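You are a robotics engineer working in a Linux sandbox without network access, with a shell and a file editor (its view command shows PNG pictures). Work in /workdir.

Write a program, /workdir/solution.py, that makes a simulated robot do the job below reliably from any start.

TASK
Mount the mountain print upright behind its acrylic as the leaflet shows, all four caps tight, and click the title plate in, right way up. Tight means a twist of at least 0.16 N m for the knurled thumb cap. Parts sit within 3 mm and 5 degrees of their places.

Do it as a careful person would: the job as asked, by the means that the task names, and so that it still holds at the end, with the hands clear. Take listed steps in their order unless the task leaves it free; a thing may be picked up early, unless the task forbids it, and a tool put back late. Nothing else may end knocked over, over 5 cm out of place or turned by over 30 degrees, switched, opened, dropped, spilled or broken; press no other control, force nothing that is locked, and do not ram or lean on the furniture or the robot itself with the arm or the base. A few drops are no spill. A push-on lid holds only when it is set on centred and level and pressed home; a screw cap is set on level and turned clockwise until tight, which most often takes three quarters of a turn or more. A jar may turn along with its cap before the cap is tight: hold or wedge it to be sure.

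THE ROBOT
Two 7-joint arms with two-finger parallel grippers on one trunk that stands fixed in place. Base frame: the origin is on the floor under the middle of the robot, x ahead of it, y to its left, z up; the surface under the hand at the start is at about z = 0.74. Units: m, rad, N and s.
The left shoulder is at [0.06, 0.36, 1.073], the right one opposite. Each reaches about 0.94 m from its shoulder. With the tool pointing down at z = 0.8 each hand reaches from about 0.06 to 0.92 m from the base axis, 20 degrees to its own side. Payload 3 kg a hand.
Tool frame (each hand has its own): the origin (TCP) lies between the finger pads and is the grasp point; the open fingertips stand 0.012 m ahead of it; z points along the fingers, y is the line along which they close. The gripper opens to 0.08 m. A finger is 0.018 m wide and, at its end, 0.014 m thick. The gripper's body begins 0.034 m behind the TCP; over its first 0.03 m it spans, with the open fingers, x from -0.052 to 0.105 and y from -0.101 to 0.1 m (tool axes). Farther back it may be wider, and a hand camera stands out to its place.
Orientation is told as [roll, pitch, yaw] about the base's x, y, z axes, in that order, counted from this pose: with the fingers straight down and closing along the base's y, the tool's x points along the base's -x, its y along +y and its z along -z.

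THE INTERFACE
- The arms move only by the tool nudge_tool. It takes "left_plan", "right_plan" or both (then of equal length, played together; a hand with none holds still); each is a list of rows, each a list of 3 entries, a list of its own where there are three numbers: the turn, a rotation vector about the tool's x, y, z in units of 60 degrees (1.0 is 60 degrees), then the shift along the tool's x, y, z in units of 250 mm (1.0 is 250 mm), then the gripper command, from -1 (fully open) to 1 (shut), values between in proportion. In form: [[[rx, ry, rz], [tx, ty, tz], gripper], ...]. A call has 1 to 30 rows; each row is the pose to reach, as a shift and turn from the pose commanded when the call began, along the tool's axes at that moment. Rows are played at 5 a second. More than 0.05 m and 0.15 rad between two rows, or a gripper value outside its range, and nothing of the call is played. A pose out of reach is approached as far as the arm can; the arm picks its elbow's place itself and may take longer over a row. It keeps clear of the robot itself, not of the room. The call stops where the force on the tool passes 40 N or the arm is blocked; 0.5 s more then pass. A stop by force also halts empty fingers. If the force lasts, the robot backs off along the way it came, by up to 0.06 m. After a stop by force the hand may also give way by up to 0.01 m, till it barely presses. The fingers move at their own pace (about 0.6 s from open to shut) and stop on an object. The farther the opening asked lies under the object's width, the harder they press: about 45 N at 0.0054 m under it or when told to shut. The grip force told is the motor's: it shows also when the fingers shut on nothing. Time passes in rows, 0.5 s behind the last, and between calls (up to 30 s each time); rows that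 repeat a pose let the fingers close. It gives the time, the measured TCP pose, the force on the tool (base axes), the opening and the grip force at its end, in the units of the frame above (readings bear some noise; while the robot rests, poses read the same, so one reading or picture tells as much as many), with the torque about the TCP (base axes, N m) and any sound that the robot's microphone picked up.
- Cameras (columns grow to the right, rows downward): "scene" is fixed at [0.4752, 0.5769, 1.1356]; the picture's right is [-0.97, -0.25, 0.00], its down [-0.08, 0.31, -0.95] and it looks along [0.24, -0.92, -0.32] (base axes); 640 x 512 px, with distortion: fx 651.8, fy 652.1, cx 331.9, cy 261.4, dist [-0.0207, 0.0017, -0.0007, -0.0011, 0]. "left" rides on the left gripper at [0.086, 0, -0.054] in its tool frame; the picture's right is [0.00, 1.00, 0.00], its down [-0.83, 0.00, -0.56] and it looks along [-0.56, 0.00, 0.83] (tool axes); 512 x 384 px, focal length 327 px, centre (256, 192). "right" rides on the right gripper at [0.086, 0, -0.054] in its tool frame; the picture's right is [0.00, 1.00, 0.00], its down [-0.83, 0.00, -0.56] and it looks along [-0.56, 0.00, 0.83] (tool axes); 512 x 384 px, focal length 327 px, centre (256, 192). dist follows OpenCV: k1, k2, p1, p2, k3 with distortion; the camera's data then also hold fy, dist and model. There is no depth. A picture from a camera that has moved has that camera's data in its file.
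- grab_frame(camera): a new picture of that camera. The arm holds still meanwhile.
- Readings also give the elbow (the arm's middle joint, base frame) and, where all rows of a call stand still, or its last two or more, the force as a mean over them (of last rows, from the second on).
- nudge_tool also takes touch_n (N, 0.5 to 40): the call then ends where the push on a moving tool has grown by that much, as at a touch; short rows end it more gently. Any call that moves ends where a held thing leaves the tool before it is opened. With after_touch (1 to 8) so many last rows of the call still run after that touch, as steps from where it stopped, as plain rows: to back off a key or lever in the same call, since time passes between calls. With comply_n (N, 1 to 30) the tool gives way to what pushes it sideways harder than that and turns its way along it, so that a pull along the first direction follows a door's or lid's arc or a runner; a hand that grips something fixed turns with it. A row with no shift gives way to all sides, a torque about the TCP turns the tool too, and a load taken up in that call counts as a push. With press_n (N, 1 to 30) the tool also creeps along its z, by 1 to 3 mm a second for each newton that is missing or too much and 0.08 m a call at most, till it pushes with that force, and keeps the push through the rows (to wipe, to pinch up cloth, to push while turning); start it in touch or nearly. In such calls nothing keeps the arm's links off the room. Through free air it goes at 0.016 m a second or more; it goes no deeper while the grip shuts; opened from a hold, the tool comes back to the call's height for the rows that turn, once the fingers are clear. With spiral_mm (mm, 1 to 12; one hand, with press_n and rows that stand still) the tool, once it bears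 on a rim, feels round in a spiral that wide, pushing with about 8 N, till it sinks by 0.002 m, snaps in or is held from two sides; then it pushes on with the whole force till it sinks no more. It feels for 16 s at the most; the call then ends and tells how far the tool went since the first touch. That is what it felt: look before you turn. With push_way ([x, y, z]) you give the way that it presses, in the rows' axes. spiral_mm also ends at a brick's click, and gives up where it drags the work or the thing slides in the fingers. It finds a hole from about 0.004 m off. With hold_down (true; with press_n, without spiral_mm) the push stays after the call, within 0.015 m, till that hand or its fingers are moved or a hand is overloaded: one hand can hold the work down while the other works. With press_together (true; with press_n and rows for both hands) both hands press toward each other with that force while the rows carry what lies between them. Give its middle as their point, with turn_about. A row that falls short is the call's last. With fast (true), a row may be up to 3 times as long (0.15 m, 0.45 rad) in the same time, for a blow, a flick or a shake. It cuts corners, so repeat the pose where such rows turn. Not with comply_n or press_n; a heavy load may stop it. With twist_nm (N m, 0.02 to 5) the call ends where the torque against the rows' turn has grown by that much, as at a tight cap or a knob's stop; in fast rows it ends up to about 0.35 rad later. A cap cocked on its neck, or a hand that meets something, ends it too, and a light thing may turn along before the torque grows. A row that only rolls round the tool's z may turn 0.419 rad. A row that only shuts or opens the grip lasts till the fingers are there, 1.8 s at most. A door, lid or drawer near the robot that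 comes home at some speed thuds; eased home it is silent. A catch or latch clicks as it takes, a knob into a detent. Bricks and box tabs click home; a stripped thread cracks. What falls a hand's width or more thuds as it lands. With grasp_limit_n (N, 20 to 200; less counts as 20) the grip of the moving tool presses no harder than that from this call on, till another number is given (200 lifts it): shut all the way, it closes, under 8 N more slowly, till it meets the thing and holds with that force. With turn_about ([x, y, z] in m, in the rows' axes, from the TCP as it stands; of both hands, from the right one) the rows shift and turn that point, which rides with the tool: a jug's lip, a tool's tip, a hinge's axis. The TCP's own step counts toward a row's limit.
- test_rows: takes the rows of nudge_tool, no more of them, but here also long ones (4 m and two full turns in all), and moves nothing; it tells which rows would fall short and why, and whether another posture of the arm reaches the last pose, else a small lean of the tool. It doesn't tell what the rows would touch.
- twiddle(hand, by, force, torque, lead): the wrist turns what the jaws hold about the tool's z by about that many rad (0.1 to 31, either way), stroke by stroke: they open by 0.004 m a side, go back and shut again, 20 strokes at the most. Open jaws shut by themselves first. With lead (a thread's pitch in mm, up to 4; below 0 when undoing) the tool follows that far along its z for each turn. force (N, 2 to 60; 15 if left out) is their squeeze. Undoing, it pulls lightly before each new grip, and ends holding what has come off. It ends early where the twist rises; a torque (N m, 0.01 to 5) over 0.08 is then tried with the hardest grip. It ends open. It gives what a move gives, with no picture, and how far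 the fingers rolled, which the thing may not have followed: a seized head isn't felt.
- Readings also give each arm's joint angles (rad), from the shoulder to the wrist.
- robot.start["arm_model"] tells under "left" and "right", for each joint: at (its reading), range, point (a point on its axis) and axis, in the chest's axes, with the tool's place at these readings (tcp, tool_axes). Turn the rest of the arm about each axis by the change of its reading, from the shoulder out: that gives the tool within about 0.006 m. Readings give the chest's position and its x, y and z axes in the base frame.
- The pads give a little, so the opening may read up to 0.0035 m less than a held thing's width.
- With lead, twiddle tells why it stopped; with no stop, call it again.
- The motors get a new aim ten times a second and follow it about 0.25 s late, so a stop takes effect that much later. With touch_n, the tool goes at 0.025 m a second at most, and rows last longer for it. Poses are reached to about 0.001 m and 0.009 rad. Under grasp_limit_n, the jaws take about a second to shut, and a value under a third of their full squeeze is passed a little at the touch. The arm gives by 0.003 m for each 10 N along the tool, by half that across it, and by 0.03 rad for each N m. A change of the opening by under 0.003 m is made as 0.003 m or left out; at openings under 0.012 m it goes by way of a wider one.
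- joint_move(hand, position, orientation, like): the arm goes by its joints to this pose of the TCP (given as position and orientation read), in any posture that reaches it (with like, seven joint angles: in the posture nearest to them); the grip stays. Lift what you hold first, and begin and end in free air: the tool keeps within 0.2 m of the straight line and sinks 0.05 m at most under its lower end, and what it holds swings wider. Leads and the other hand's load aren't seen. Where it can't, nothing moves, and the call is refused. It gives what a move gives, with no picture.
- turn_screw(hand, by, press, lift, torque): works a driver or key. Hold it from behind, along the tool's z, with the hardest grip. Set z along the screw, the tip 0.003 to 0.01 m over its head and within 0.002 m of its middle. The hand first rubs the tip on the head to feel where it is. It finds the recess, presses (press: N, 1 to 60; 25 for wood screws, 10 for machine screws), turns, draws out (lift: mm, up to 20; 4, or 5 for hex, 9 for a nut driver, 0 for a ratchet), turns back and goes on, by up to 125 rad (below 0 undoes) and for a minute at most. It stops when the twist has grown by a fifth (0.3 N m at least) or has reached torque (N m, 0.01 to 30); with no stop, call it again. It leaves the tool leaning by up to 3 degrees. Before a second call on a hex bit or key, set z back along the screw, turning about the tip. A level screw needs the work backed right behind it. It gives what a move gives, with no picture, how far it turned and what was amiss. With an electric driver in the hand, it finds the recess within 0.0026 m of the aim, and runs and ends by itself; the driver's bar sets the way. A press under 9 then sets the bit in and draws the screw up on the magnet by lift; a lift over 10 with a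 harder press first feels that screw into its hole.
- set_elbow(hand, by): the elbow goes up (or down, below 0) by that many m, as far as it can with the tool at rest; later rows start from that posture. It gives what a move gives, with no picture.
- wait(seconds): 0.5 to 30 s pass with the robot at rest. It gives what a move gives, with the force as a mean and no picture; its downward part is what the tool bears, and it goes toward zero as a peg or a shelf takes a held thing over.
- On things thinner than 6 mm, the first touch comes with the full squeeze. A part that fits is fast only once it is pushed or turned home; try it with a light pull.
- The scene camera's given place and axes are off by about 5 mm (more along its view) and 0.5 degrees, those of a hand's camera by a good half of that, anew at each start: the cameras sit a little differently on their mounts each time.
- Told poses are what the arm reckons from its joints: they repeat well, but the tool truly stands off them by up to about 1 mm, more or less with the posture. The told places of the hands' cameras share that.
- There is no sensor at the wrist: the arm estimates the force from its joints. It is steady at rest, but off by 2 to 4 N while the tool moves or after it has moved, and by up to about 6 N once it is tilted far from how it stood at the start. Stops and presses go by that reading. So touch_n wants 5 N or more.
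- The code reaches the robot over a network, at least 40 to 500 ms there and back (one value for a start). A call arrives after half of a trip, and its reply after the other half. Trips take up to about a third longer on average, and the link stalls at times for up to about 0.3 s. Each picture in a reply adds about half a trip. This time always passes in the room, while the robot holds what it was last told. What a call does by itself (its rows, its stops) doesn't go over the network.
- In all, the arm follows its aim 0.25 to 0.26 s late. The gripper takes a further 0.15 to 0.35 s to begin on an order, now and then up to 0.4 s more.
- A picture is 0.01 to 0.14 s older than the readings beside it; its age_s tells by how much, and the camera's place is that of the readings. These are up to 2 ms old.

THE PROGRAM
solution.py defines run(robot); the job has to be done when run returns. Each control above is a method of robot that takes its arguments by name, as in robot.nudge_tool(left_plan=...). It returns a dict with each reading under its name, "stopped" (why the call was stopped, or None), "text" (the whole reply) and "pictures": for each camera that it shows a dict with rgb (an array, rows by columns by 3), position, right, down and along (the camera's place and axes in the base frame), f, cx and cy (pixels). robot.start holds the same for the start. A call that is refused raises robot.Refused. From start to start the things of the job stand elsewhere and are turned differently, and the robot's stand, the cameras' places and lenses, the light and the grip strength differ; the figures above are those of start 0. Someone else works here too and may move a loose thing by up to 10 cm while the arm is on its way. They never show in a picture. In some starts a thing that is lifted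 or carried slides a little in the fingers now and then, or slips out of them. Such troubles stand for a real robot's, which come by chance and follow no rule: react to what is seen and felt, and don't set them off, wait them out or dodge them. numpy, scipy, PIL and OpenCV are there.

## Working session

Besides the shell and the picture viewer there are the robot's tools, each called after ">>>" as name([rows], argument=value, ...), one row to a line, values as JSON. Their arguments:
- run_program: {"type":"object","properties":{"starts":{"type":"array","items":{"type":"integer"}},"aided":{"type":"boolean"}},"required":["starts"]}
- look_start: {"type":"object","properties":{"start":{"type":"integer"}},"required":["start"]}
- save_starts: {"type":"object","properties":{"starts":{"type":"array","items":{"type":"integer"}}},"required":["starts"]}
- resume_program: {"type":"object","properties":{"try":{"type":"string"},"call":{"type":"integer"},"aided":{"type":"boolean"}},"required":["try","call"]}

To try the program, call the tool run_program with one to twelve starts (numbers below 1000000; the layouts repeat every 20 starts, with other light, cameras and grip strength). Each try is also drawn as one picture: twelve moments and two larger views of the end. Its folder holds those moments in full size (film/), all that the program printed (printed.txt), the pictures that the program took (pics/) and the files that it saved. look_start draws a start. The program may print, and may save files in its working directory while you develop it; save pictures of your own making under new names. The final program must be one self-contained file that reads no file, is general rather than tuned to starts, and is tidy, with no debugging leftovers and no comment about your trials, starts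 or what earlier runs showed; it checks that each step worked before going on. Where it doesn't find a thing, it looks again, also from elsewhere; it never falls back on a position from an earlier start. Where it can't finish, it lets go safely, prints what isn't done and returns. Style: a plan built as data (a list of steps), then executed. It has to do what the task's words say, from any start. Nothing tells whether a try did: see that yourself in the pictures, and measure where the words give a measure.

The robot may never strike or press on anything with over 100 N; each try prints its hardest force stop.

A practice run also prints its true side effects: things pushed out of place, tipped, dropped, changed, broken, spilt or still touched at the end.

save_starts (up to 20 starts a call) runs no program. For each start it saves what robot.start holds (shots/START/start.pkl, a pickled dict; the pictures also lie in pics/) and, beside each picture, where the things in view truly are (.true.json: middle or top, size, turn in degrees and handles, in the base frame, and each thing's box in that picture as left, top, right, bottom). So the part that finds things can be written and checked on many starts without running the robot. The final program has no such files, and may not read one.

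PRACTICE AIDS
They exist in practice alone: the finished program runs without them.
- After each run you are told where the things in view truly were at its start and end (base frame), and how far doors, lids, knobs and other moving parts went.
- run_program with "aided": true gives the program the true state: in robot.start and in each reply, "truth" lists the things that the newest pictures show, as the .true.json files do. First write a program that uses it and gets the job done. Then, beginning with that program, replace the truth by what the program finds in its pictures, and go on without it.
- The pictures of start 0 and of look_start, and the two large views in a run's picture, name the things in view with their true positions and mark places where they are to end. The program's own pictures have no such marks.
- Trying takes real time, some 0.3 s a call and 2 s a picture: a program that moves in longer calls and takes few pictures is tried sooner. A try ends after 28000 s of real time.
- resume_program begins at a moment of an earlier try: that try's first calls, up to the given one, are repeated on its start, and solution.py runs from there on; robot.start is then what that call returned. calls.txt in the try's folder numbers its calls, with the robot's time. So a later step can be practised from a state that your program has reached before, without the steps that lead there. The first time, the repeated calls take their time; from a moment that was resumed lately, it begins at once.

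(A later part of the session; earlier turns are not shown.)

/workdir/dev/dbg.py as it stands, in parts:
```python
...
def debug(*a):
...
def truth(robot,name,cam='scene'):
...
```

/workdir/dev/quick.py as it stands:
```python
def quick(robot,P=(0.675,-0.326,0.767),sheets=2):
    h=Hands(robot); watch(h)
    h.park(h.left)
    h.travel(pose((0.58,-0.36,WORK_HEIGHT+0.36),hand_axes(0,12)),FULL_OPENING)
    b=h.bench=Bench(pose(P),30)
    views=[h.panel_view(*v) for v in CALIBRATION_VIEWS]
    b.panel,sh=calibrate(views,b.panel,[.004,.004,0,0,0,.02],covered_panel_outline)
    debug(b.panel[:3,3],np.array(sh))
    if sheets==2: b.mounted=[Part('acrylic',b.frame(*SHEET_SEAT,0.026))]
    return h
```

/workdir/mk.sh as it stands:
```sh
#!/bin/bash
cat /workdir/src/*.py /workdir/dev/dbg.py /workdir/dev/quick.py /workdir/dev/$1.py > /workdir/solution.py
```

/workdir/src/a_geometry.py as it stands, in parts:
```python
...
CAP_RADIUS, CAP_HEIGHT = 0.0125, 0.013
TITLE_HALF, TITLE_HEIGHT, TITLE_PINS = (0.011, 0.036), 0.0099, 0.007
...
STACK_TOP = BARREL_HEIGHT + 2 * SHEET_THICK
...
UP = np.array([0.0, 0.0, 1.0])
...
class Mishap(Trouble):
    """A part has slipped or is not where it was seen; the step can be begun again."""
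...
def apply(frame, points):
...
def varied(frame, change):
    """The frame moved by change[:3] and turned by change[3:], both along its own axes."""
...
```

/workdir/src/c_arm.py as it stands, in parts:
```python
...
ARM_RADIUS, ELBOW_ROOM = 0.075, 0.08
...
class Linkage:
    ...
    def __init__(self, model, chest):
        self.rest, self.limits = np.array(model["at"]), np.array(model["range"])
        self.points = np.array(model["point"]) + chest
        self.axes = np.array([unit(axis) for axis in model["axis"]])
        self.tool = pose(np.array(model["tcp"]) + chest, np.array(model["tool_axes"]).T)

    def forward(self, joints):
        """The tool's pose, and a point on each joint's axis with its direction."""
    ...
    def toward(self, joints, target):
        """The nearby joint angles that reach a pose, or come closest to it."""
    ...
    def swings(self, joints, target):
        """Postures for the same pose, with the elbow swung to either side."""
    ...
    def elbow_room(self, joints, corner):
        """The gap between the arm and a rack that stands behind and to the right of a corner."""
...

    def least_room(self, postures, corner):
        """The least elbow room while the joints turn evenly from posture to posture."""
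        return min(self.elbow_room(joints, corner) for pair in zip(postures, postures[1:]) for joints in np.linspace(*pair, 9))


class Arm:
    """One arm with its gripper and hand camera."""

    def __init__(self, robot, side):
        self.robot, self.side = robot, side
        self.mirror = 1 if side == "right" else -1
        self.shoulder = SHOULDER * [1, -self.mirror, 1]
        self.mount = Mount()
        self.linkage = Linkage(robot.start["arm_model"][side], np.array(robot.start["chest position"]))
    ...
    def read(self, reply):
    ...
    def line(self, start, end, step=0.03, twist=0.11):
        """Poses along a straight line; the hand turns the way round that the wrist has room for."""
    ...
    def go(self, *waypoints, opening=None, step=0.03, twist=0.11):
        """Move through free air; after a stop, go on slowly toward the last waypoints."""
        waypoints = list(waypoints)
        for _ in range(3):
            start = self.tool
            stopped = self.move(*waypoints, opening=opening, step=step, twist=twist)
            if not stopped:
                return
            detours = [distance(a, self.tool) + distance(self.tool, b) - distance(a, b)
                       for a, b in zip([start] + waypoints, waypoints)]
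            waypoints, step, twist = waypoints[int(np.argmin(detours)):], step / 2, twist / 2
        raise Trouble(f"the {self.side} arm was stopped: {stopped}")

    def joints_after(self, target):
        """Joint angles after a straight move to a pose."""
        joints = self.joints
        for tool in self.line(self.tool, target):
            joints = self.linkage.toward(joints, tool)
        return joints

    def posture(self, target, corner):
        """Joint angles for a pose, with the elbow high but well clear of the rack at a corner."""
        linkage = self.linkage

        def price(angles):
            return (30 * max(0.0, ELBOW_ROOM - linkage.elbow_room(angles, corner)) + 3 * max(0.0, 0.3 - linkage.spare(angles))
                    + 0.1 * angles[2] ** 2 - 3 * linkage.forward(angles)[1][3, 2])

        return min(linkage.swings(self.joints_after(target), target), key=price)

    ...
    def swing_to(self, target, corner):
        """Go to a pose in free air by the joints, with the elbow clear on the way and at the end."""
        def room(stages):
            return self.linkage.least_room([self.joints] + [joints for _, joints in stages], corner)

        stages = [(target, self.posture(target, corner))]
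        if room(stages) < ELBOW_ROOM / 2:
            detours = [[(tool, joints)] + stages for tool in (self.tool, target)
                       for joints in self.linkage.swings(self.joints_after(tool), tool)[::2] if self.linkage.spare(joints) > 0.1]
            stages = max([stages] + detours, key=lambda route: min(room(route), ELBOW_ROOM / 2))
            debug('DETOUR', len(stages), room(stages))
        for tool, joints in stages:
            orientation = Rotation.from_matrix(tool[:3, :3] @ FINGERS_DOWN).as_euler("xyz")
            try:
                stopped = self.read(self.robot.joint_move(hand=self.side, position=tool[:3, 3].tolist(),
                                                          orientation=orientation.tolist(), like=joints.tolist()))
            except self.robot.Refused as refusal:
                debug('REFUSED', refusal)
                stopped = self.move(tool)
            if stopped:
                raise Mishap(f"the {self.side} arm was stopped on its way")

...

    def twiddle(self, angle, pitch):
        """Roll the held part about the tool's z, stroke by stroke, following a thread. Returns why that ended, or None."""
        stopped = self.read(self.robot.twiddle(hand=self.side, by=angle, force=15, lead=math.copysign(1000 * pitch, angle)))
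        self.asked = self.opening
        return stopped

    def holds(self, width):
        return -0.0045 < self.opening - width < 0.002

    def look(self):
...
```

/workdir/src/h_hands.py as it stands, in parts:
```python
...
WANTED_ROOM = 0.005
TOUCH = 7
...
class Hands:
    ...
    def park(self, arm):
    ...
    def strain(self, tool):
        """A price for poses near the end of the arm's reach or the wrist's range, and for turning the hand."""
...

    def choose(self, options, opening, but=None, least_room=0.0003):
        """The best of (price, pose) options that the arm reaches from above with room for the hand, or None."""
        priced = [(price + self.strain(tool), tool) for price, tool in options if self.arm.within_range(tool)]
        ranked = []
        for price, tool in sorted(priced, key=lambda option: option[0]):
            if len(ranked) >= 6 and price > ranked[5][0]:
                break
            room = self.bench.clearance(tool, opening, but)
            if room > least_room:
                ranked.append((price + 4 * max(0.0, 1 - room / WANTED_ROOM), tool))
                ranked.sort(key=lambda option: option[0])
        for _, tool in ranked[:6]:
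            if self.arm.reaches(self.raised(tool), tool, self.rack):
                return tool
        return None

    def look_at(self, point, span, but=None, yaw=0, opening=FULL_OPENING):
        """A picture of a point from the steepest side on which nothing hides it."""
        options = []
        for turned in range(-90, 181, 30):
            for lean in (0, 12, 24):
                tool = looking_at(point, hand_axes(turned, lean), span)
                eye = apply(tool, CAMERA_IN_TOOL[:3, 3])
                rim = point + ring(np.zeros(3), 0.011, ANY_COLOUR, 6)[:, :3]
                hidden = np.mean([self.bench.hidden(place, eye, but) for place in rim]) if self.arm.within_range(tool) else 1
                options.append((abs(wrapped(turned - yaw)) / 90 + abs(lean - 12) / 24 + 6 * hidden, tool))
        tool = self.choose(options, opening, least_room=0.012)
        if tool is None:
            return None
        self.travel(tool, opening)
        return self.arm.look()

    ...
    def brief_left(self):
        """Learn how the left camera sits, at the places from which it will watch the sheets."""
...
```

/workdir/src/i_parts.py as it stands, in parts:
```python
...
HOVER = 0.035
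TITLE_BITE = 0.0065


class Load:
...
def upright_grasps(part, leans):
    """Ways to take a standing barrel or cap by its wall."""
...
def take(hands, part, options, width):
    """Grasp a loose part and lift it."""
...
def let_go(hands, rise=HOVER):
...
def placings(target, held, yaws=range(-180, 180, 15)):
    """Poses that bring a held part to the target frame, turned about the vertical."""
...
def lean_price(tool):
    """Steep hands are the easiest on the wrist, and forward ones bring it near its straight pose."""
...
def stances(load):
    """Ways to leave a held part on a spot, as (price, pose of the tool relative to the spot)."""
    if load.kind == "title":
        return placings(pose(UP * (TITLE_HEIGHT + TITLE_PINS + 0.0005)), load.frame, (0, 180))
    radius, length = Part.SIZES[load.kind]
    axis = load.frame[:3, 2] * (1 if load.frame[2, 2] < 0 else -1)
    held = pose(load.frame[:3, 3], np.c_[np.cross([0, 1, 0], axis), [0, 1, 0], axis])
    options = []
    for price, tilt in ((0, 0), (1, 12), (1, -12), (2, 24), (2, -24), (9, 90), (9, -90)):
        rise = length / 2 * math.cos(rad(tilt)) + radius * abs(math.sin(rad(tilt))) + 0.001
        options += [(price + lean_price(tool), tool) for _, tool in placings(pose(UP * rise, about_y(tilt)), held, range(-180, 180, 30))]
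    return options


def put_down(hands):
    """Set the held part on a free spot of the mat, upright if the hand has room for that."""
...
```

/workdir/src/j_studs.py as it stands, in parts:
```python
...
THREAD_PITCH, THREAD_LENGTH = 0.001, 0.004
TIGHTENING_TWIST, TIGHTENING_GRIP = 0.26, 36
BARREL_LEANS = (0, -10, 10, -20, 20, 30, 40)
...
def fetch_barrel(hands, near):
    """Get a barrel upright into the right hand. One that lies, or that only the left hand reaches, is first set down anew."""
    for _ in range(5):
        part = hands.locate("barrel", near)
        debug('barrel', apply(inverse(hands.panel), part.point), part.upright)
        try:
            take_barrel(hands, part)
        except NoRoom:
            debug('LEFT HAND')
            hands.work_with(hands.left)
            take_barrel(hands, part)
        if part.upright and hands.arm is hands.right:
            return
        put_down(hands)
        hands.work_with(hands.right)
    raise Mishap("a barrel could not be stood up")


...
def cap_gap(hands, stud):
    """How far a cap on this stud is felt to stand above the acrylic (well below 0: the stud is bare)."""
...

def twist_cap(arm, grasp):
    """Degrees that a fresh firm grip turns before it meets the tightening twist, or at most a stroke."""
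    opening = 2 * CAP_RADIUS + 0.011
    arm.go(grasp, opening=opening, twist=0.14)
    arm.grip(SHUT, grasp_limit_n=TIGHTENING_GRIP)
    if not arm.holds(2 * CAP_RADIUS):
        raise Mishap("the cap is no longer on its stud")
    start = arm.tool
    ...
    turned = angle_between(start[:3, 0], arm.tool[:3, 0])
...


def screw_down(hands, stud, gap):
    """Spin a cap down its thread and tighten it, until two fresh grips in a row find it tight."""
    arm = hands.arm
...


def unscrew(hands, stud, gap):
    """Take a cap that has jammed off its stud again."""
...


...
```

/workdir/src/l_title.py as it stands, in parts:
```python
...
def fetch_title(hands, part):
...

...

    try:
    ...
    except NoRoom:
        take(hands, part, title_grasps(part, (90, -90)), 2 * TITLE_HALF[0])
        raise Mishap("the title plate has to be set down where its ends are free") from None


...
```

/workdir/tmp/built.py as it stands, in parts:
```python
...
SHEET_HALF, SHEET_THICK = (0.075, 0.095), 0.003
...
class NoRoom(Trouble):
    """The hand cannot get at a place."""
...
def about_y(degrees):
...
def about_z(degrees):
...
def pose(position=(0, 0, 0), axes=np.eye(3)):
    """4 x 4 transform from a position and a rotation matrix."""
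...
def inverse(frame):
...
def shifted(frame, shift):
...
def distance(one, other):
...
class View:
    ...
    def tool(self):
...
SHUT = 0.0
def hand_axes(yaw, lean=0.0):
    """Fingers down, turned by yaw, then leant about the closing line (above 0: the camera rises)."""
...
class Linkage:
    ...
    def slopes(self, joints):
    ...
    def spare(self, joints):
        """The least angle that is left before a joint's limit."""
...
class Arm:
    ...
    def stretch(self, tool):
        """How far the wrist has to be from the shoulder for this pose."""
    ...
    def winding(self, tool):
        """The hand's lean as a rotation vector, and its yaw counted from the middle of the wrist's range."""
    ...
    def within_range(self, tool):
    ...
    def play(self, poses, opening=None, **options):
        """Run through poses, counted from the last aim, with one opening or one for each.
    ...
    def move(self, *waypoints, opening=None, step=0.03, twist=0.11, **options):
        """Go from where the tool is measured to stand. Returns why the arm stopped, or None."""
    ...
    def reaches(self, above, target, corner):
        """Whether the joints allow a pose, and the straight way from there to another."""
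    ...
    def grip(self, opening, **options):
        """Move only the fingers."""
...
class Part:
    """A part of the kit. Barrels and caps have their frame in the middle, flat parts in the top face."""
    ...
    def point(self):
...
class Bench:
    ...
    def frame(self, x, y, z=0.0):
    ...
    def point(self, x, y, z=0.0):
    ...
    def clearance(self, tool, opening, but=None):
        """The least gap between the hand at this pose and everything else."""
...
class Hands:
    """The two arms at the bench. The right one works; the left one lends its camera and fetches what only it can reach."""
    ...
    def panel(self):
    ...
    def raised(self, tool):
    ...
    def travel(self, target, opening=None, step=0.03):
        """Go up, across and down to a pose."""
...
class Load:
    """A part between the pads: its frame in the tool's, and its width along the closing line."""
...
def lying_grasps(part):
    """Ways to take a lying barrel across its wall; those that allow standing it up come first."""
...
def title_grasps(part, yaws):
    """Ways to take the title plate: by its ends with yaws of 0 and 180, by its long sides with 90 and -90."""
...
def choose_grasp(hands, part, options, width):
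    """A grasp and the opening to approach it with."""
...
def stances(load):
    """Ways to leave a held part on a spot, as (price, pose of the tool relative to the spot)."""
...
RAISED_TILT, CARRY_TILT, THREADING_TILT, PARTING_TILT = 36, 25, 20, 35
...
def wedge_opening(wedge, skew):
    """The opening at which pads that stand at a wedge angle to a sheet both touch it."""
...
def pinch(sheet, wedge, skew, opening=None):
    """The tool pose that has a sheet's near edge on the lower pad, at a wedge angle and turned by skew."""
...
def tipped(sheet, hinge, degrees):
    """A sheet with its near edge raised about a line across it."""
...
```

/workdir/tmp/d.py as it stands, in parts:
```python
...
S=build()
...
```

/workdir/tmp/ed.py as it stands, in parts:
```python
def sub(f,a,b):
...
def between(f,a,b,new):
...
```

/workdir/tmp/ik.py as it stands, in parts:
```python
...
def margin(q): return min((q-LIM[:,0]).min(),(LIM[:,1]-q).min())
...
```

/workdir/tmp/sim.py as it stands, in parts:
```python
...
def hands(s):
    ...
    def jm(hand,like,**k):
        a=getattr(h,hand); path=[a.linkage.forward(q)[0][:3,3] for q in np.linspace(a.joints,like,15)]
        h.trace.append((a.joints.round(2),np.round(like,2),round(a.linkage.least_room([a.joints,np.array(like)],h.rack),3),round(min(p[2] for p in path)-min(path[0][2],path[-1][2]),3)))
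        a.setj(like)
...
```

```bash
cd /workdir; export PYTHONPATH=$PYTHONPATH:tmp
cat > tmp/t.py <<'EOF'
from sim import *
import math
S.debug=lambda *a:print('   ',*a)
for s in (0,1,3,8):
  for y,skew in ((0.29,-25),(-0.29,25)):
    h=hands(s); b=h.bench; a=h.right
    h.travel(S.pose((0.58,-0.36,S.WORK_HEIGHT+0.36),S.hand_axes(0,12)))
    sheet=b.frame(0.03,y,S.REST_TOP+0.003); wedge=62
    h.travel(S.pinch(sheet,62,skew))
    print(s,y)
    for left in (62,50,40,20,0):
        T=S.pinch(S.tipped(sheet,(0.04,0,-.003),36*(1-left/62)),left,skew); a.move(T)
        print('   ',left,a.joints.round(2),round(a.linkage.spare(a.joints),2),round(S.distance(a.tool,T)*1000,1),round(a.stretch(T),3),np.linalg.svd(a.linkage.slopes(a.joints)[1])[1][-1].round(3))
EOF
python tmp/t.py; grep -n "" runs/029_start0/calls.txt | tail -32 | cut -d: -f2 | tr '\n' ';'
```

```text
    DETOUR 2 0.048763558756496364
0 0.29
    62 [ 0.56  1.02 -0.02  1.3  -0.85  0.85 -0.32] 0.7 0.0 0.651 0.096
    50 [ 0.6   0.97 -0.08  1.38 -0.93  0.79 -0.2 ] 0.76 0.0 0.636 0.103
    40 [ 0.64  0.94 -0.12  1.43 -0.99  0.76 -0.1 ] 0.79 0.0 0.627 0.105
    20 [ 0.71  0.91 -0.21  1.48 -1.12  0.72  0.09] 0.82 0.0 0.615 0.106
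    0 [ 0.78  0.91 -0.3   1.49 -1.24  0.71  0.27] 0.82 0.0 0.611 0.105
    DETOUR 2 0.048763558756496364
0 -0.29
    62 [-0.3   0.94 -0.19  1.47  1.13  0.84  0.22] 0.79 0.0 0.618 0.111
    50 [-0.34  0.89 -0.15  1.54  1.22  0.8   0.09] 0.84 0.0 0.602 0.114
    40 [-0.37  0.85 -0.11  1.58  1.29  0.78 -0.01] 0.87 0.0 0.593 0.114
    20 [-0.42  0.81 -0.05  1.62  1.43  0.76 -0.2 ] 0.92 0.0 0.581 0.114
    0 [-0.48  0.8   0.01  1.63  1.57  0.78 -0.38] 0.93 0.0 0.578 0.115
    DETOUR 2 0.05164752295192722
1 0.29
    62 [ 0.62  0.9  -0.06  1.53 -0.88  0.79 -0.21] 0.83 0.0 0.611 0.111
    50 [ 0.67  0.85 -0.12  1.6  -0.96  0.75 -0.09] 0.87 0.0 0.596 0.112
    40 [ 0.72  0.83 -0.16  1.63 -1.03  0.73  0.01] 0.9 0.0 0.587 0.112
    20 [ 0.8   0.8  -0.25  1.67 -1.16  0.71  0.2 ] 0.93 0.0 0.575 0.111
    0 [ 0.87  0.8  -0.32  1.68 -1.29  0.72  0.38] 0.93 0.0 0.571 0.111
    DETOUR 2 0.05164752295192722
1 -0.29
    62 [-0.42  0.81 -0.07  1.68  1.09  0.75  0.13] 0.91 0.0 0.575 0.116
    50 [-0.46  0.77 -0.02  1.74  1.19  0.72 -0.  ] 0.96 0.0 0.56 0.115
    40 [-0.5   0.74  0.02  1.77  1.26  0.71 -0.11] 0.99 0.0 0.551 0.113
    20 [-0.57  0.71  0.08  1.8   1.41  0.72 -0.31] 1.02 0.0 0.539 0.113
    0 [-0.62  0.7   0.13  1.81  1.55  0.75 -0.49] 1.03 0.0 0.535 0.115
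3 0.29
    62 [ 0.69  0.79 -0.09  1.72 -0.91  0.75 -0.11] 0.93 0.0 0.572 0.117
    50 [ 0.74  0.76 -0.14  1.77 -1.    0.72  0.02] 0.97 0.0 0.557 0.116
    40 [ 0.79  0.73 -0.19  1.8  -1.07  0.71  0.12] 0.99 0.0 0.548 0.115
    20 [ 0.87  0.71 -0.26  1.83 -1.21  0.72  0.31] 1.02 0.0 0.537 0.114
    0 [ 0.94  0.71 -0.33  1.84 -1.34  0.75  0.48] 1.02 0.0 0.533 0.115
3 -0.29
    62 [-0.58  0.72  0.08  1.86  1.05  0.66  0.06] 1.01 0.0 0.534 0.113
    50 [-0.64  0.68  0.14  1.91  1.15  0.64 -0.08] 1.05 0.0 0.519 0.11
    40 [-0.68  0.66  0.18  1.94  1.23  0.64 -0.19] 1.07 0.0 0.51 0.108
    20 [-0.76  0.63  0.24  1.96  1.39  0.67 -0.4 ] 1.07 0.0 0.498 0.108
    0 [-0.82  0.62  0.29  1.97  1.52  0.72 -0.58] 1.07 0.0 0.494 0.113
8 0.29
    62 [ 0.51  0.68 -0.07  1.92 -1.12  0.63 -0.03] 1.04 0.0 0.517 0.109
    50 [ 0.57  0.65 -0.12  1.97 -1.23  0.61  0.12] 1.07 0.0 0.501 0.105
    40 [ 0.61  0.62 -0.16  1.99 -1.32  0.62  0.23] 1.04 0.0 0.492 0.104
    20 [ 0.68  0.59 -0.21  2.02 -1.48  0.65  0.44] 1.02 0.0 0.481 0.106
    0 [ 0.73  0.58 -0.25  2.02 -1.63  0.71  0.63] 1.01 0.0 0.477 0.112
8 -0.29
    62 [-0.69  0.84  0.04  1.62  0.9   0.82  0.11] 0.89 0.0 0.593 0.116
    50 [-0.74  0.8   0.08  1.68  0.98  0.79 -0.  ] 0.93 0.0 0.579 0.118
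    40 [-0.78  0.78  0.12  1.71  1.05  0.78 -0.1 ] 0.95 0.0 0.57 0.118
    20 [-0.86  0.75  0.19  1.75  1.17  0.79 -0.27] 0.98 0.0 0.559 0.118
    0 [-0.92  0.75  0.26  1.75  1.3   0.81 -0.43] 0.98 0.0 0.555 0.119
243 380.5 s joint_move;244 381.6 s nudge_tool;245 381.9 s grab_frame;246 386.2 s joint_move;247 387.4 s nudge_tool;248 387.6 s grab_frame;249 392.4 s joint_move;250 393.5 s nudge_tool;251 393.7 s grab_frame;252 396.4 s joint_move;253 397.9 s nudge_tool;254 399.6 s nudge_tool;255 400.7 s nudge_tool;256 401.8 s nudge_tool;257 402.9 s nudge_tool;258 405.0 s nudge_tool;259 411.1 s nudge_tool;260 417.8 s nudge_tool;261 424.5 s nudge_tool;262 425.8 s nudge_tool;263 428.4 s nudge_tool;264 432.5 s nudge_tool;265 436.5 s joint_move;266 436.7 s grab_frame;267 438.2 s joint_move;268 438.3 s grab_frame;269 440.0 s joint_move;270 440.2 s grab_frame;271 442.5 s nudge_tool;272 444.5 s joint_move;273 448.5 s joint_move;274 452.3 s joint_move;
```

```bash
cd /workdir; cat > dev/s5.py <<'EOF'
def run(robot):
    h=Hands(robot); arm=h.arm; wedge,skew=64,-25
    arm.asked=wedge_opening(wedge,skew)+0.01
    sheet=arm.tool@inverse(pinch(np.eye(4),wedge,skew))
    def say(tag,want):
        t=truth(robot,'mount')[0]
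        print(tag,'open %.1f/%.1f'%(arm.opening*1000,want*1000),np.array(t[0]),t[2],arm.force,((arm.tool-arm.aim)[:3,3]*1000).round(1))
    print(sheet[:3,3]); say('start',arm.asked)
    arm.grip(SHUT,grasp_limit_n=20); say('shut',wedge_opening(wedge,skew))
    hinge=(0.04,0,-SHEET_THICK); wedges=[wedge]
    while wedges[-1] > 0:
        closing = wedge_opening(wedges[-1], skew) - wedge_opening(wedges[-1] - 1, skew)
        wedges.append(max(0.0, wedges[-1] - 0.0006 / closing))
    for i in range(0,len(wedges),7):
        ws=wedges[i:i+7]
        arm.play([pinch(tipped(sheet, hinge, RAISED_TILT * (1 - left / wedge)), left, skew) for left in ws])
        say('%.0f'%ws[-1],wedge_opening(ws[-1],skew))
EOF
./mk.sh s5
```

```text
(no output)
```

>>> resume_program(try="029_start0", call=257, aided=true)

```text
start 0: the program ran to its end; ended at 428 s after 21 calls; force stops 0; side effects: none; picture: runs/030_start0/film.png
truly, at the start (base frame, m): spacer barrel middle [0.741, -0.169, 0.759], turned -26.0 degrees; spacer barrel middle [0.663, -0.078, 0.759], turned 93.0 degrees; spacer barrel middle [0.709, 0.099, 0.759], turned -94.0 degrees; spacer barrel middle [0.77, 0.069, 0.759], turned 142.0 degrees; mountain print middle [0.805, -0.037, 0.775], turned -90.0 degrees; acrylic cover middle [0.805, -0.617, 0.775], turned -90.0 degrees; knurled thumb cap middle [0.645, -0.527, 0.755], turned -90.0 degrees; knurled thumb cap middle [0.629, -0.576, 0.755], turned 91.0 degrees; knurled thumb cap middle [0.645, -0.647, 0.755], turned -90.0 degrees; knurled thumb cap middle [0.645, -0.707, 0.755], turned -90.0 degrees; title plate middle [0.604, -0.377, 0.752], turned 1.0 degrees
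truly, at the end (base frame, m): spacer barrel middle [0.855, -0.247, 0.777], turned -39.0 degrees; spacer barrel middle [0.855, -0.406, 0.777], turned 64.0 degrees; spacer barrel middle [0.735, -0.406, 0.777], turned -173.0 degrees; spacer barrel middle [0.735, -0.246, 0.777], turned 119.0 degrees; mountain print middle [0.804, -0.037, 0.775], turned -90.0 degrees; acrylic cover middle [0.805, -0.617, 0.775], turned -90.0 degrees; title plate middle [0.604, -0.377, 0.752], turned 1.0 degrees; studded oak panel middle [0.775, -0.326, 0.775], turned -90.0 degrees; standoff job board middle [0.755, -0.327, 0.757], turned -90.0 degrees; leaflet middle [1.049, -0.297, 0.873], turned -92.0 degrees
[ 0.779 -0.037  0.776]
start open 48.8/48.4 [ 0.805 -0.037  0.775] 0 [-1.6 -0.4  0.4] [0. 0. 0.]
shut open 0.0/38.4 [ 0.803 -0.037  0.785] 14 [-2.8  0.4  1.1] [0.5 0.3 0.1]
62 open 0.0/34.7 [ 0.803 -0.037  0.782] 9 [-1.   0.3  0.8] [ 0.3 -0.1  0.2]
58 open 0.0/30.4 [ 0.804 -0.037  0.777] 2 [-0.9 -0.3  0.2] [ 0.3 -0.4  0. ]
54 open 0.0/26.2 [ 0.804 -0.037  0.775] 0 [-1.4  0.5 -0.4] [ 0.8  0.2 -0.3]
49 open 0.0/22.0 [ 0.804 -0.037  0.775] 0 [-0.7 -0.7 -0.3] [ 0.9 -0.   0.1]
42 open 0.0/17.8 [ 0.804 -0.037  0.775] 0 [-1.5 -0.2  0.5] [ 0.4 -0.2 -0.3]
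33 open 0.0/13.6 [ 0.804 -0.037  0.775] 0 [-1.3  0.6 -0.8] [ 0.7 -0.2 -0.2]
22 open 0.0/9.4 [ 0.804 -0.037  0.775] 0 [-1.6 -0.6 -1.1] [ 0.3  0.5 -0.3]
8 open 0.0/5.2 [ 0.804 -0.037  0.775] 0 [-0.8 -1.3 -1.1] [ 0.9  0.  -0.1]
0 open 0.0/3.0 [ 0.804 -0.037  0.775] 0 [-0.8 -0.4  0.6] [ 1.1  0.3 -0.5]
```

>>> resume_program(try="029_start0", call=258, aided=true)

```text
start 0: the program crashed; ended at 423 s after 12 calls; force stops 0; side effects: none; picture: runs/031_start0/film.png
truly, at the start (base frame, m): spacer barrel middle [0.741, -0.169, 0.759], turned -26.0 degrees; spacer barrel middle [0.663, -0.078, 0.759], turned 93.0 degrees; spacer barrel middle [0.709, 0.099, 0.759], turned -94.0 degrees; spacer barrel middle [0.77, 0.069, 0.759], turned 142.0 degrees; mountain print middle [0.805, -0.037, 0.775], turned -90.0 degrees; acrylic cover middle [0.805, -0.617, 0.775], turned -90.0 degrees; knurled thumb cap middle [0.645, -0.527, 0.755], turned -90.0 degrees; knurled thumb cap middle [0.629, -0.576, 0.755], turned 91.0 degrees; knurled thumb cap middle [0.645, -0.647, 0.755], turned -90.0 degrees; knurled thumb cap middle [0.645, -0.707, 0.755], turned -90.0 degrees; title plate middle [0.604, -0.377, 0.752], turned 1.0 degrees
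truly, at the end (base frame, m): mountain print middle [0.828, -0.036, 0.775], turned -89.0 degrees; studded oak panel middle [0.775, -0.326, 0.775], turned -90.0 degrees; standoff job board middle [0.755, -0.327, 0.757], turned -90.0 degrees; leaflet middle [1.049, -0.297, 0.873], turned -92.0 degrees
[ 0.805 -0.037  0.776]
start open 48.8/48.4 [ 0.805 -0.037  0.775] 0 [-2.1 -0.5 -0.9] [0. 0. 0.]
shut open 32.6/38.4 [ 0.809 -0.036  0.777] 2 [-1.9  0.7  4.9] [0.6 1.2 3.3]
62 open 29.8/34.7 [ 0.809 -0.036  0.778] 4 [ 0.4 -0.4  3.9] [0.8 0.9 3.4]
58 open 26.5/30.4 [ 0.808 -0.035  0.779] 5 [-1.9 -0.7  2.7] [0.6 1.2 2.8]
54 open 23.0/26.2 [ 0.808 -0.035  0.78 ] 7 [-2.5 -0.5  3.7] [0.9 1.1 2.4]
49 open 10.5/22.0 [ 0.818 -0.035  0.779] 6 [-2.   0.1  0.5] [-0.2  0.9  0.2]
Traceback (most recent call last):
  File "solution.py", line 2118, in run
    arm.play([pinch(tipped(sheet, hinge, RAISED_TILT * (1 - left / wedge)), left, skew) for left in ws])
    ~~~~~~~~^^^^^^^^^^^^^^^^^^^^^^^^^^^^^^^^^^^^^^^^^^^^^^^^^^^^^^^^^^^^^^^^^^^^^^^^^^^^^^^^^^^^^^^^^^^^
  File "solution.py", line 520, in play
    stopped = self.read(self.robot.nudge_tool(**self._plan(part, openings[first:first + 30]), **options))
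  File "solution.py", line 464, in read
    raise Mishap("a part slipped out of the fingers")
<run_path>.Mishap: a part slipped out of the fingers
```

```bash
cd /workdir; export PYTHONPATH=$PYTHONPATH:tmp; cat > tmp/t.py <<'EOF'
from sim import *
S.debug=lambda *a:None
h=hands(10); b=h.bench; a=h.right
h.travel(S.pose((0.58,-0.36,S.WORK_HEIGHT+0.36),S.hand_axes(0,12)))
b.mounted=[S.Part('acrylic',b.frame(*S.SHEET_SEAT,0.026))]+[S.Part('cap',b.frame(*s,0.0325)) for s in S.STUDS]
for sg in (1,-1):
    part=S.Part('title',b.panel@S.pose((-0.126,0.01,-0.004),S.about_z(178)@S.about_y(34*sg))); b.loose=[part]
    print('normal',part.frame[:3,2])
    seat=b.frame(*S.TITLE_SEAT,S.TITLE_HEIGHT+0.0013)
    for p,g in S.title_grasps(part,(0,180)):
        t=seat@S.inverse(part.frame)@g
        print(p,g[:3,2].round(2),a.within_range(g),round(a.winding(g)[1]),round(b.clearance(g,0.08,part)*1000,1),'|',a.within_range(t),round(a.winding(t)[1]),round(b.clearance(t,0.08,part)*1000,1))
EOF
python tmp/t.py; python tmp/v.py 29_10 3 1 1 right -3:
```

```text
normal [-0.5589  0.0195  0.829 ]
0.0 [ 0.56 -0.02 -0.83] True 134 5.0 | True -43 6.7
1.0 [ 0.41 -0.01 -0.91] True 134 5.4 | True -43 6.7
1.0 [ 0.69 -0.02 -0.72] True 134 5.3 | True -43 6.7
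2.0 [ 0.24 -0.01 -0.97] True 134 5.5 | True -43 6.7
2.0 [ 0.81 -0.03 -0.59] True 134 3.5 | True -43 2.2
3.5 [-0.02  0.   -1.  ] True 134 5.2 | True -43 6.7
3.5 [ 0.93 -0.03 -0.36] True 134 -8.0 | True -43 -5.9
0.0 [ 0.56 -0.02 -0.83] True -46 1.2 | True 137 6.7
1.0 [ 0.69 -0.02 -0.72] True -46 -18.7 | True 137 6.7
1.0 [ 0.41 -0.01 -0.91] True -46 5.4 | True 137 6.7
2.0 [ 0.81 -0.03 -0.59] True -46 -37.9 | True 137 -6.0
2.0 [ 0.24 -0.01 -0.97] True -46 5.5 | True 137 6.7
3.5 [ 0.93 -0.03 -0.36] True -46 -64.0 | True 137 -36.7
3.5 [-0.02  0.   -1.  ] True -46 5.2 | True 137 6.7
normal [ 0.5589 -0.0195  0.829 ]
0.0 [-0.56  0.02 -0.83] True 134 -53.6 | True -43 6.7
1.0 [-0.69  0.02 -0.72] True 134 -59.2 | True -43 6.7
1.0 [-0.41  0.01 -0.91] True 134 -30.7 | True -43 6.7
2.0 [-0.81  0.03 -0.59] True 134 -70.2 | True -43 6.7
2.0 [-0.24  0.01 -0.97] True 134 -7.7 | True -43 2.2
3.5 [-0.93  0.03 -0.36] True 134 -86.1 | True -43 6.7
3.5 [ 0.02 -0.   -1.  ] True 134 6.6 | True -43 -5.9
0.0 [-0.56  0.02 -0.83] True -46 -9.4 | True 137 6.7
1.0 [-0.41  0.01 -0.91] True -46 -1.2 | True 137 6.7
1.0 [-0.69  0.02 -0.72] True -46 -19.1 | True 137 6.7
2.0 [-0.24  0.01 -0.97] True -46 6.7 | True 137 -6.0
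2.0 [-0.81  0.03 -0.59] True -46 -28.5 | True 137 6.7
3.5 [ 0.02 -0.   -1.  ] True -46 6.6 | True 137 -36.7
3.5 [-0.93  0.03 -0.36] True -46 -46.9 | True 137 6.7
```

View /workdir/tmp/a.png

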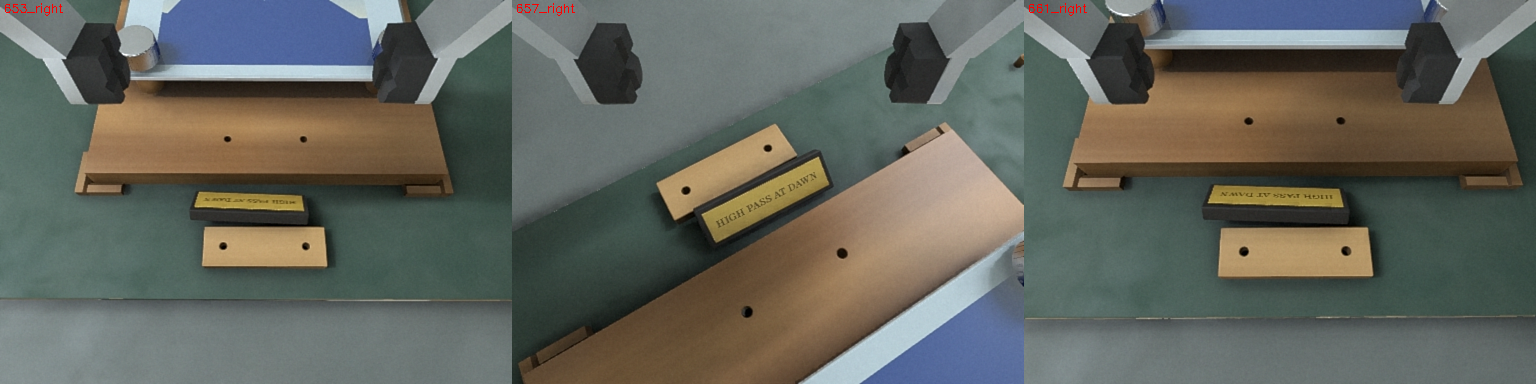

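```bash
cd /workdir; export PYTHONPATH=$PYTHONPATH:tmp; cat > tmp/t.py <<'EOF'
from sim import *
S.debug=lambda *a:None
h=hands(11); b=h.bench; a=h.right
h.travel(S.pose((0.58,-0.36,S.WORK_HEIGHT+0.36),S.hand_axes(0,12)))
b.loose=[S.Part('print',b.frame(.03,.29,S.REST_TOP+.003)),S.Part('acrylic',b.frame(.03,-.29,S.REST_TOP+.003)),S.Part('title',b.frame(-.155,0,0))]+[S.Part('cap',b.frame(-.13,-y,S.MAT+.0065)) for y in (.2,.26,.32,.38)]
ax=np.array([1.,0,0])
part=S.Part('barrel',S.pose(b.point(-0.202,0.123,-0.018),np.c_[S.UP,np.cross(ax,S.UP),ax])); b.loose.append(part)
for p,g in S.lying_grasps(part): print(p,g[:3,2].round(2),round(a.winding(g)[1]),round(b.clearance(g,0.034,part)*1000,1),round(b.clearance(g,0.026,part)*1000,1),a.within_range(g) and a.reaches(h.raised(g),g,h.rack))
g,o=S.choose_grasp(h,part,S.lying_grasps(part),0.018); print(g[:3,2],a.winding(g)[1])
h.travel(g); b.loose.remove(part)
load=S.Load('barrel',S.inverse(g)@part.frame,0.018)
spot=b.point(-0.15,0.14,S.MAT)
for p,t in sorted(S.stances(load),key=lambda o:o[0])[:40:3]:
    t=S.shifted(t,spot); print(round(p,1),t[:3,2].round(2),round(a.winding(t)[1]),round(b.clearance(t,0.03)*1000,1),a.within_range(t) and a.reaches(h.raised(t),t,h.rack))
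EOF
python tmp/t.py
```

```text
0 [ 0.41  0.   -0.91] -59 4.4 4.4 False
0 [ 0.34  0.   -0.94] -59 4.5 4.5 False
5.333333333333333 [ 0.17  0.   -0.98] -59 4.5 4.5 True
5.0 [ 0.  0. -1.] -59 4.5 4.5 True
5.333333333333333 [-0.17  0.   -0.98] -59 4.5 4.5 True
5.666666666666667 [-0.34  0.   -0.94] -59 4.5 4.5 True
6.0 [-0.5   0.   -0.87] -59 4.5 4.5 True
0.5 [-0.64  0.   -0.77] -59 0.6 0.6 True
0.5 [-0.71  0.   -0.71] -59 -2.7 -2.7 True
0 [-0.41  0.   -0.91] 121 -11.0 -11.0 True
0 [-0.34  0.   -0.94] 121 -7.2 -7.2 True
5.333333333333333 [-0.17  0.   -0.98] 121 4.5 4.5 True
5.0 [ 0.  0. -1.] 121 4.5 4.5 True
5.333333333333333 [ 0.17 -0.   -0.98] 121 4.5 4.5 True
5.666666666666667 [ 0.34 -0.   -0.94] 121 4.5 4.5 True
6.0 [ 0.5  -0.   -0.87] 121 4.5 4.5 True
0.5 [ 0.64 -0.   -0.77] 121 4.5 4.5 True
0.5 [ 0.71 -0.   -0.71] 121 4.6 4.6 False
[ 0.6428 -0.     -0.766 ] 120.53225796574702
1.2 [-0.77 -0.   -0.64] 120 -44.7 False
1.2 [ 0.   -0.77 -0.64] -151 -44.7 False
1.2 [-0.66  0.38 -0.64] 91 -53.9 False
1.9 [-0.31  0.53 -0.79] 61 -36.0 False
2.0 [-0.53 -0.31 -0.79] 150 -21.0 False
2.0 [ 0.38  0.66 -0.64] 1 -35.7 False
2.5 [-0.44 -0.76 -0.47] 179 -65.7 False
2.5 [-0.44  0.76 -0.47] 61 -65.7 False
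2.6 [ 0.31  0.53 -0.79] 1 -9.0 True
2.6 [-0.44 -0.   -0.9 ] 120 6.0 False
2.6 [ 0.   -0.44 -0.9 ] -151 2.5 False
2.6 [-0.38  0.22 -0.9 ] 91 -8.4 False
3.0 [ 0.53  0.31 -0.79] -30 -9.0 True
3.2 [ 0.62  0.   -0.79] -60 -9.0 False
```

```bash
cd /workdir; export PYTHONPATH=$PYTHONPATH:tmp; cat > tmp/e.py <<'EOF'
from ed import *
sub('a_geometry.py','import math\n','import heapq\nimport math\n')
between('c_arm.py','    def least_room(','class Arm:','''    def margin(self, postures, corner):
        """The least elbow room while the joints turn evenly from posture to posture, less any deep sag of the hand."""
        path = [joints for pair in zip(postures, postures[1:]) for joints in np.linspace(*pair, 9)]
        heights = [self.forward(joints)[0][2, 3] for joints in path]
        sag = min(heights[0], heights[-1]) - min(heights)
        return min([ELBOW_ROOM / 2] + [self.elbow_room(joints, corner) for joints in path]) - max(0.0, sag - 0.015)


''')
between('c_arm.py','    def joints_after(','        def price(angles)','''    def joints_after(self, joints, target):
        """Joint angles after a straight move from a posture to a pose."""
        for tool in self.line(self.linkage.forward(joints)[0], target, 0.06, 0.2):
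            joints = self.linkage.toward(joints, tool)
        return joints

    def posture(self, target, corner):
        """Joint angles for a pose, with the elbow high but well clear of the rack at a corner."""
        linkage = self.linkage

''')
sub('c_arm.py','linkage.swings(self.joints_after(target), target), key=price)','linkage.swings(self.joints_after(linkage.easy, target), target), key=price)')
sub('c_arm.py','''        self.points = np.array(model["point"]) + chest
''','''        self.easy = np.array([0, 0.3, 0, 2.0, 0, 0.85, self.limits[6].mean()])
        self.points = np.array(model["point"]) + chest
''')
between('c_arm.py','        def room(stages)','        for tool, joints in stages','''        def margin(stages):
            return self.linkage.margin([self.joints] + [joints for _, joints in stages], corner)

        stages = [(target, self.posture(target, corner))]
        if margin(stages) < ELBOW_ROOM / 2:
            stops = [(tool, joints) for tool in (self.tool, target)
                     for joints in self.linkage.swings(self.joints_after(self.joints, tool), tool)[::2]]
            stages = max([stages] + [[stop] + stages for stop in stops if self.linkage.spare(stop[1]) > 0.1], key=margin)
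            debug('DETOUR', len(stages), margin(stages))
''')
between('c_arm.py','    def twiddle(','    def holds(','''    def twiddle(self, angle, pitch):
        """Roll the held part about the tool's z, stroke by stroke, following a thread. Returns the angle that is left."""
        reply = self.robot.twiddle(hand=self.side, by=angle, force=15, lead=math.copysign(1000 * pitch, angle))
        stopped = self.read(reply)
        self.asked = self.opening
        debug('   twiddle', round(angle, 1), reply.get('fingers rolled'), reply.get('strokes'), round(self.winding(self.tool)[1]), (stopped or '')[:60])
        return 0.0 if stopped else angle - reply["fingers rolled"]

''')
between('h_hands.py','    def choose(','    def look_at(','''    def choose(self, options, opening, but=None, least_room=0.0003):
        """The best of (price, pose) options that the arm reaches from above with room for the hand, or None."""
        queue = [(price + self.strain(tool), False, index) for index, (price, tool) in enumerate(options) if self.arm.within_range(tool)]
        heapq.heapify(queue)
        trials = 60
        while queue and trials:
            price, has_room, index = heapq.heappop(queue)
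            tool = options[index][1]
            if has_room:
                trials -= 1
                if self.arm.reaches(self.raised(tool), tool, self.rack):
                    return tool
            else:
                room = self.bench.clearance(tool, opening, but)
                if room > least_room:
                    heapq.heappush(queue, (price + 4 * max(0.0, 1 - room / WANTED_ROOM), True, index))
        return None

''')
between('j_studs.py','def twist_cap','def unscrew','''def twist_cap(arm, grasp, grip, twist, step):
    """Turn the cap with a fresh grip, for 25 steps or till the twist has grown by that much. Returns the degrees turned."""
    opening = 2 * CAP_RADIUS + 0.011
    arm.go(grasp, opening=opening, twist=0.14)
    arm.grip(SHUT, grasp_limit_n=grip)
    if not arm.holds(2 * CAP_RADIUS):
        raise Mishap("the cap is no longer on its stud")
    start = arm.winding(arm.tool)[1]
    arm.play([varied(arm.aim, [0, 0, 0, 0, 0, step * k]) for k in range(1, 26)], twist_nm=twist)
    turned = start - arm.winding(arm.tool)[1]
    debug('   twist', round(turned))
    arm.grip(opening)
    return turned


def screw_down(hands, stud, gap):
    """Spin a cap down its thread, tighten it till the pads slip, and test it with two fresh grips."""
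    arm = hands.arm
    seated = Part("cap", hands.bench.frame(*stud, STACK_TOP + CAP_HEIGHT / 2))
    options = [(abs(arm.winding(tool)[1] - 100) / 10, tool) for _, tool in upright_grasps(seated, (0,))]
    grasp = hands.choose(options, 2 * CAP_RADIUS + 0.012, least_room=-0.004)
    if grasp is None:
        raise NoRoom("a cap is out of reach")
    if hands.load is None:
        hands.travel(shifted(grasp, UP * 0.025), 2 * CAP_RADIUS + 0.016)
        arm.move(shifted(grasp, UP * max(gap, 0.0)), step=0.004, touch_n=TOUCH + 3)
    hands.load = None
    angle = 2 * math.pi * (gap / THREAD_PITCH + 0.8)
    for _ in range(4):
        if angle > 1:
            angle = arm.twiddle(min(angle, 31.0), THREAD_PITCH) + max(0.0, angle - 31.0)
    for _ in range(5):
        twist_cap(arm, grasp, SLIPPING_GRIP, 3 * TEST_TWIST, 0.14)
        if all(twist_cap(arm, grasp, TEST_GRIP, TEST_TWIST, 0.05) < 20 for _ in range(2)):
            let_go(hands)
            return
    raise Mishap("a cap did not get tight")


''')
sub('j_studs.py','TIGHTENING_TWIST, TIGHTENING_GRIP = 0.26, 36','SLIPPING_GRIP, TEST_GRIP, TEST_TWIST = 28, 36, 0.26')
between('j_studs.py','    screw_down(hands, stud, gap)\n    let_go',None,'''    for _ in range(3):
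        screw_down(hands, stud, gap)
        before, gap = gap, cap_gap(hands, stud)
        if abs(gap) < 0.00055:
            bench.mounted.append(Part("cap", bench.frame(*stud, STACK_TOP + CAP_HEIGHT / 2)))
            return
        if gap < 0 or gap > before - 0.0003:
            break
    if gap > 0.001:
        unscrew(hands, stud, gap)
    raise Mishap("a cap is not down on the acrylic")


''')
# title
sub('i_parts.py','''        return placings(pose(UP * (TITLE_HEIGHT + TITLE_PINS + 0.0005)), load.frame, (0, 180))
''','''        rests = [pose(UP * TITLE_REST_HEIGHT, about_y(-TITLE_REST_ROLL) @ about_z(end)) for end in (0, 180)]
        return [(lean_price(tool), tool) for rest in rests for _, tool in placings(rest, load.frame, (0, -30, 30))]
''')
sub('i_parts.py','TITLE_BITE = 0.0065\n','TITLE_BITE = 0.0065\nTITLE_REST_HEIGHT, TITLE_REST_ROLL = 0.0145, 34\n')
sub('l_title.py','''title_grasps(part, (90, -90)), 2 * TITLE_HALF[0])
        raise Mishap("the title plate has to be set down where its ends are free") from None''','''title_grasps(part, (0, 180)), 2 * TITLE_HALF[1])
        except NoRoom:
            take(hands, part, title_grasps(part, (90, -90)), 2 * TITLE_HALF[0])
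        raise Mishap("the title plate has to be set down anew first") from None''')
sub('l_title.py','''    except NoRoom:
        take(hands, part, title_grasps(part, (0, 180)), 2''','''    except NoRoom:
        try:
            take(hands, part, title_grasps(part, (0, 180)), 2''')
EOF
python tmp/e.py
sed -i 's/a.linkage.least_room(/a.linkage.margin(/' tmp/sim.py
cat >> dev/dbg.py <<'EOF'
_watch=watch
def watch(h):
    _watch(h)
    class Proxy:
        def __init__(s,r): s.r=r
        def __getattr__(s,k): return getattr(s.r,k)
        def joint_move(s,**k):
            a=getattr(h,k['hand']); j0=a.joints
            r=s.r.joint_move(**k); j1=np.array(r[k['hand']+'_joint angles'])
            open('joints.txt','a').write(f"{r['time']} {k['hand']} {j0.round(2)} -> {np.round(k['like'],2)} {'' if np.abs(j1-k['like']).max()<0.1 else 'GOT '+str(j1.round(2))}\n")
            return r
    for arm in (h.right,h.left): arm.robot=Proxy(arm.robot)
EOF
cat > tmp/t.py <<'EOF'
from sim import *
import time
S.debug=lambda *a:print('   ',*a)
for s in (0,8):
    h=hands(s); b=h.bench
    h.park(h.left)
    h.travel(S.pose((0.58,-0.36,S.WORK_HEIGHT+0.36),S.hand_axes(0,12)))
    S.calibrate=lambda *a:(None,[1])
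    h.brief_left(); h.park(h.left)
    for t in h.trace: print('  ',*t)
h=hands(11); b=h.bench; a=h.right
h.travel(S.pose((0.58,-0.36,S.WORK_HEIGHT+0.36),S.hand_axes(0,12)))
b.loose=[S.Part('print',b.frame(.03,.29,S.REST_TOP+.003)),S.Part('acrylic',b.frame(.03,-.29,S.REST_TOP+.003)),S.Part('title',b.frame(-.155,0,0))]+[S.Part('cap',b.frame(-.13,-y,S.MAT+.0065)) for y in (.2,.26,.32,.38)]
ax=np.array([1.,0,0])
part=S.Part('barrel',S.pose(b.point(-0.202,0.123,-0.018),np.c_[S.UP,np.cross(ax,S.UP),ax])); b.loose.append(part)
g,o=S.choose_grasp(h,part,S.lying_grasps(part),0.018); print(g[:3,2],a.winding(g)[1])
h.travel(g); b.loose.remove(part); h.load=S.Load('barrel',S.inverse(g)@part.frame,0.018); fr=h.load.frame
t=time.time(); S.put_down(h); print(time.time()-t, a.tool[:3,2],(a.tool@fr)[:3,2],S.apply(S.inverse(b.panel),b.loose[-1].point))
h=hands(10); b=h.bench; a=h.right
h.travel(S.pose((0.58,-0.36,S.WORK_HEIGHT+0.36),S.hand_axes(0,12)))
b.mounted=[S.Part('acrylic',b.frame(*S.SHEET_SEAT,0.026))]+[S.Part('cap',b.frame(*s,0.0325)) for s in S.STUDS]
part=S.Part('title',b.panel@S.pose((-0.126,0.01,-0.004),S.about_z(178)@S.about_y(-34))); b.loose=[part]
g,o=S.choose_grasp(h,part,S.title_grasps(part,(0,180)),0.072); print(g[:3,2],a.winding(g)[1])
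h.travel(g); b.loose.remove(part); h.load=S.Load('title',S.inverse(g)@part.frame,0.072); fr=h.load.frame
t=time.time(); S.put_down(h); print(time.time()-t, a.tool[:3,2],(a.tool@fr)[:3,2],S.apply(S.inverse(b.panel),b.loose[-1].point))
EOF
python tmp/t.py
```

```text
    DETOUR 2 0.04
    left [1]
   [ 0.6   0.28  0.08  1.84 -0.02  1.02  0.68] [ 0.58 -0.88  0.    2.74  0.    1.28  0.93] 0.04 0.0
   [-0.36 -0.35 -0.    2.43 -0.    1.06 -0.36] [-0.22  0.01  0.22  1.87 -0.    1.47  0.  ] 0.04 0.0
   [-0.22  0.01  0.22  1.87 -0.    1.47  0.  ] [ 1.44  0.12 -1.49  1.87  0.11  1.47 -0.09] 0.034 -0.021
   [ 1.44  0.12 -1.49  1.87  0.11  1.47 -0.09] [-0.28  0.87 -0.12  1.05  0.05  1.35 -0.38] 0.04 0.0
   [ 0.58 -0.88  0.    2.74  0.    1.28  0.93] [ 0.47  1.    0.07  0.96  0.49  0.9  -1.2 ] 0.04 0.0
   [ 0.47  1.    0.07  0.96  0.49  0.9  -1.2 ] [ 0.54  0.93  0.06  0.96  0.27  0.98 -0.88] 0.04 0.0
   [ 0.54  0.93  0.06  0.96  0.27  0.98 -0.88] [ 0.63  0.87 -0.01  0.95  0.16  1.09 -0.57] 0.04 0.0
   [ 0.63  0.87 -0.01  0.95  0.16  1.09 -0.57] [ 0.58 -0.88  0.    2.74  0.    1.28  0.93] 0.04 0.0
    left [1]
   [ 0.7   0.21  0.08  2.01 -0.02  0.93  0.79] [ 0.58 -0.88  0.    2.74  0.    1.28  0.93] 0.04 0.0
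   [-0.32 -0.28  0.02  2.48  0.    0.95 -0.31] [-0.03  0.01  0.03  1.87 -0.    1.47  0.  ] 0.04 0.0
   [-0.03  0.01  0.03  1.87 -0.    1.47  0.  ] [-0.52  0.66 -0.02  1.41 -0.06  1.19 -0.51] 0.04 0.0
   [ 0.58 -0.88  0.    2.74  0.    1.28  0.93] [ 0.65  1.    0.04  0.98  0.53  0.86 -1.17] 0.04 0.0
   [ 0.65  1.    0.04  0.98  0.53  0.86 -1.17] [ 0.73  0.92  0.01  0.98  0.28  0.94 -0.79] 0.04 0.0
   [ 0.73  0.92  0.01  0.98  0.28  0.94 -0.79] [ 0.76  0.84  0.04  1.    0.11  1.05 -0.48] 0.04 0.0
   [ 0.76  0.84  0.04  1.    0.11  1.05 -0.48] [ 0.58 -0.88  0.    2.74  0.    1.28  0.93] 0.04 0.0
[ 0.6428 -0.     -0.766 ] 120.53225796574702
    HIGH CARRY
1.3487420082092285 [ 0.2192  0.3796 -0.8988] [-0.2034 -0.3522 -0.9135] [-0.09    0.23   -0.0042]
[-0.2418  0.0084 -0.9703] -46.177363967155515
0.2218170166015625 [ 0.2095 -0.121  -0.9703] [-0.4843  0.2796  0.829 ] [-0.11   -0.19   -0.0035]
```

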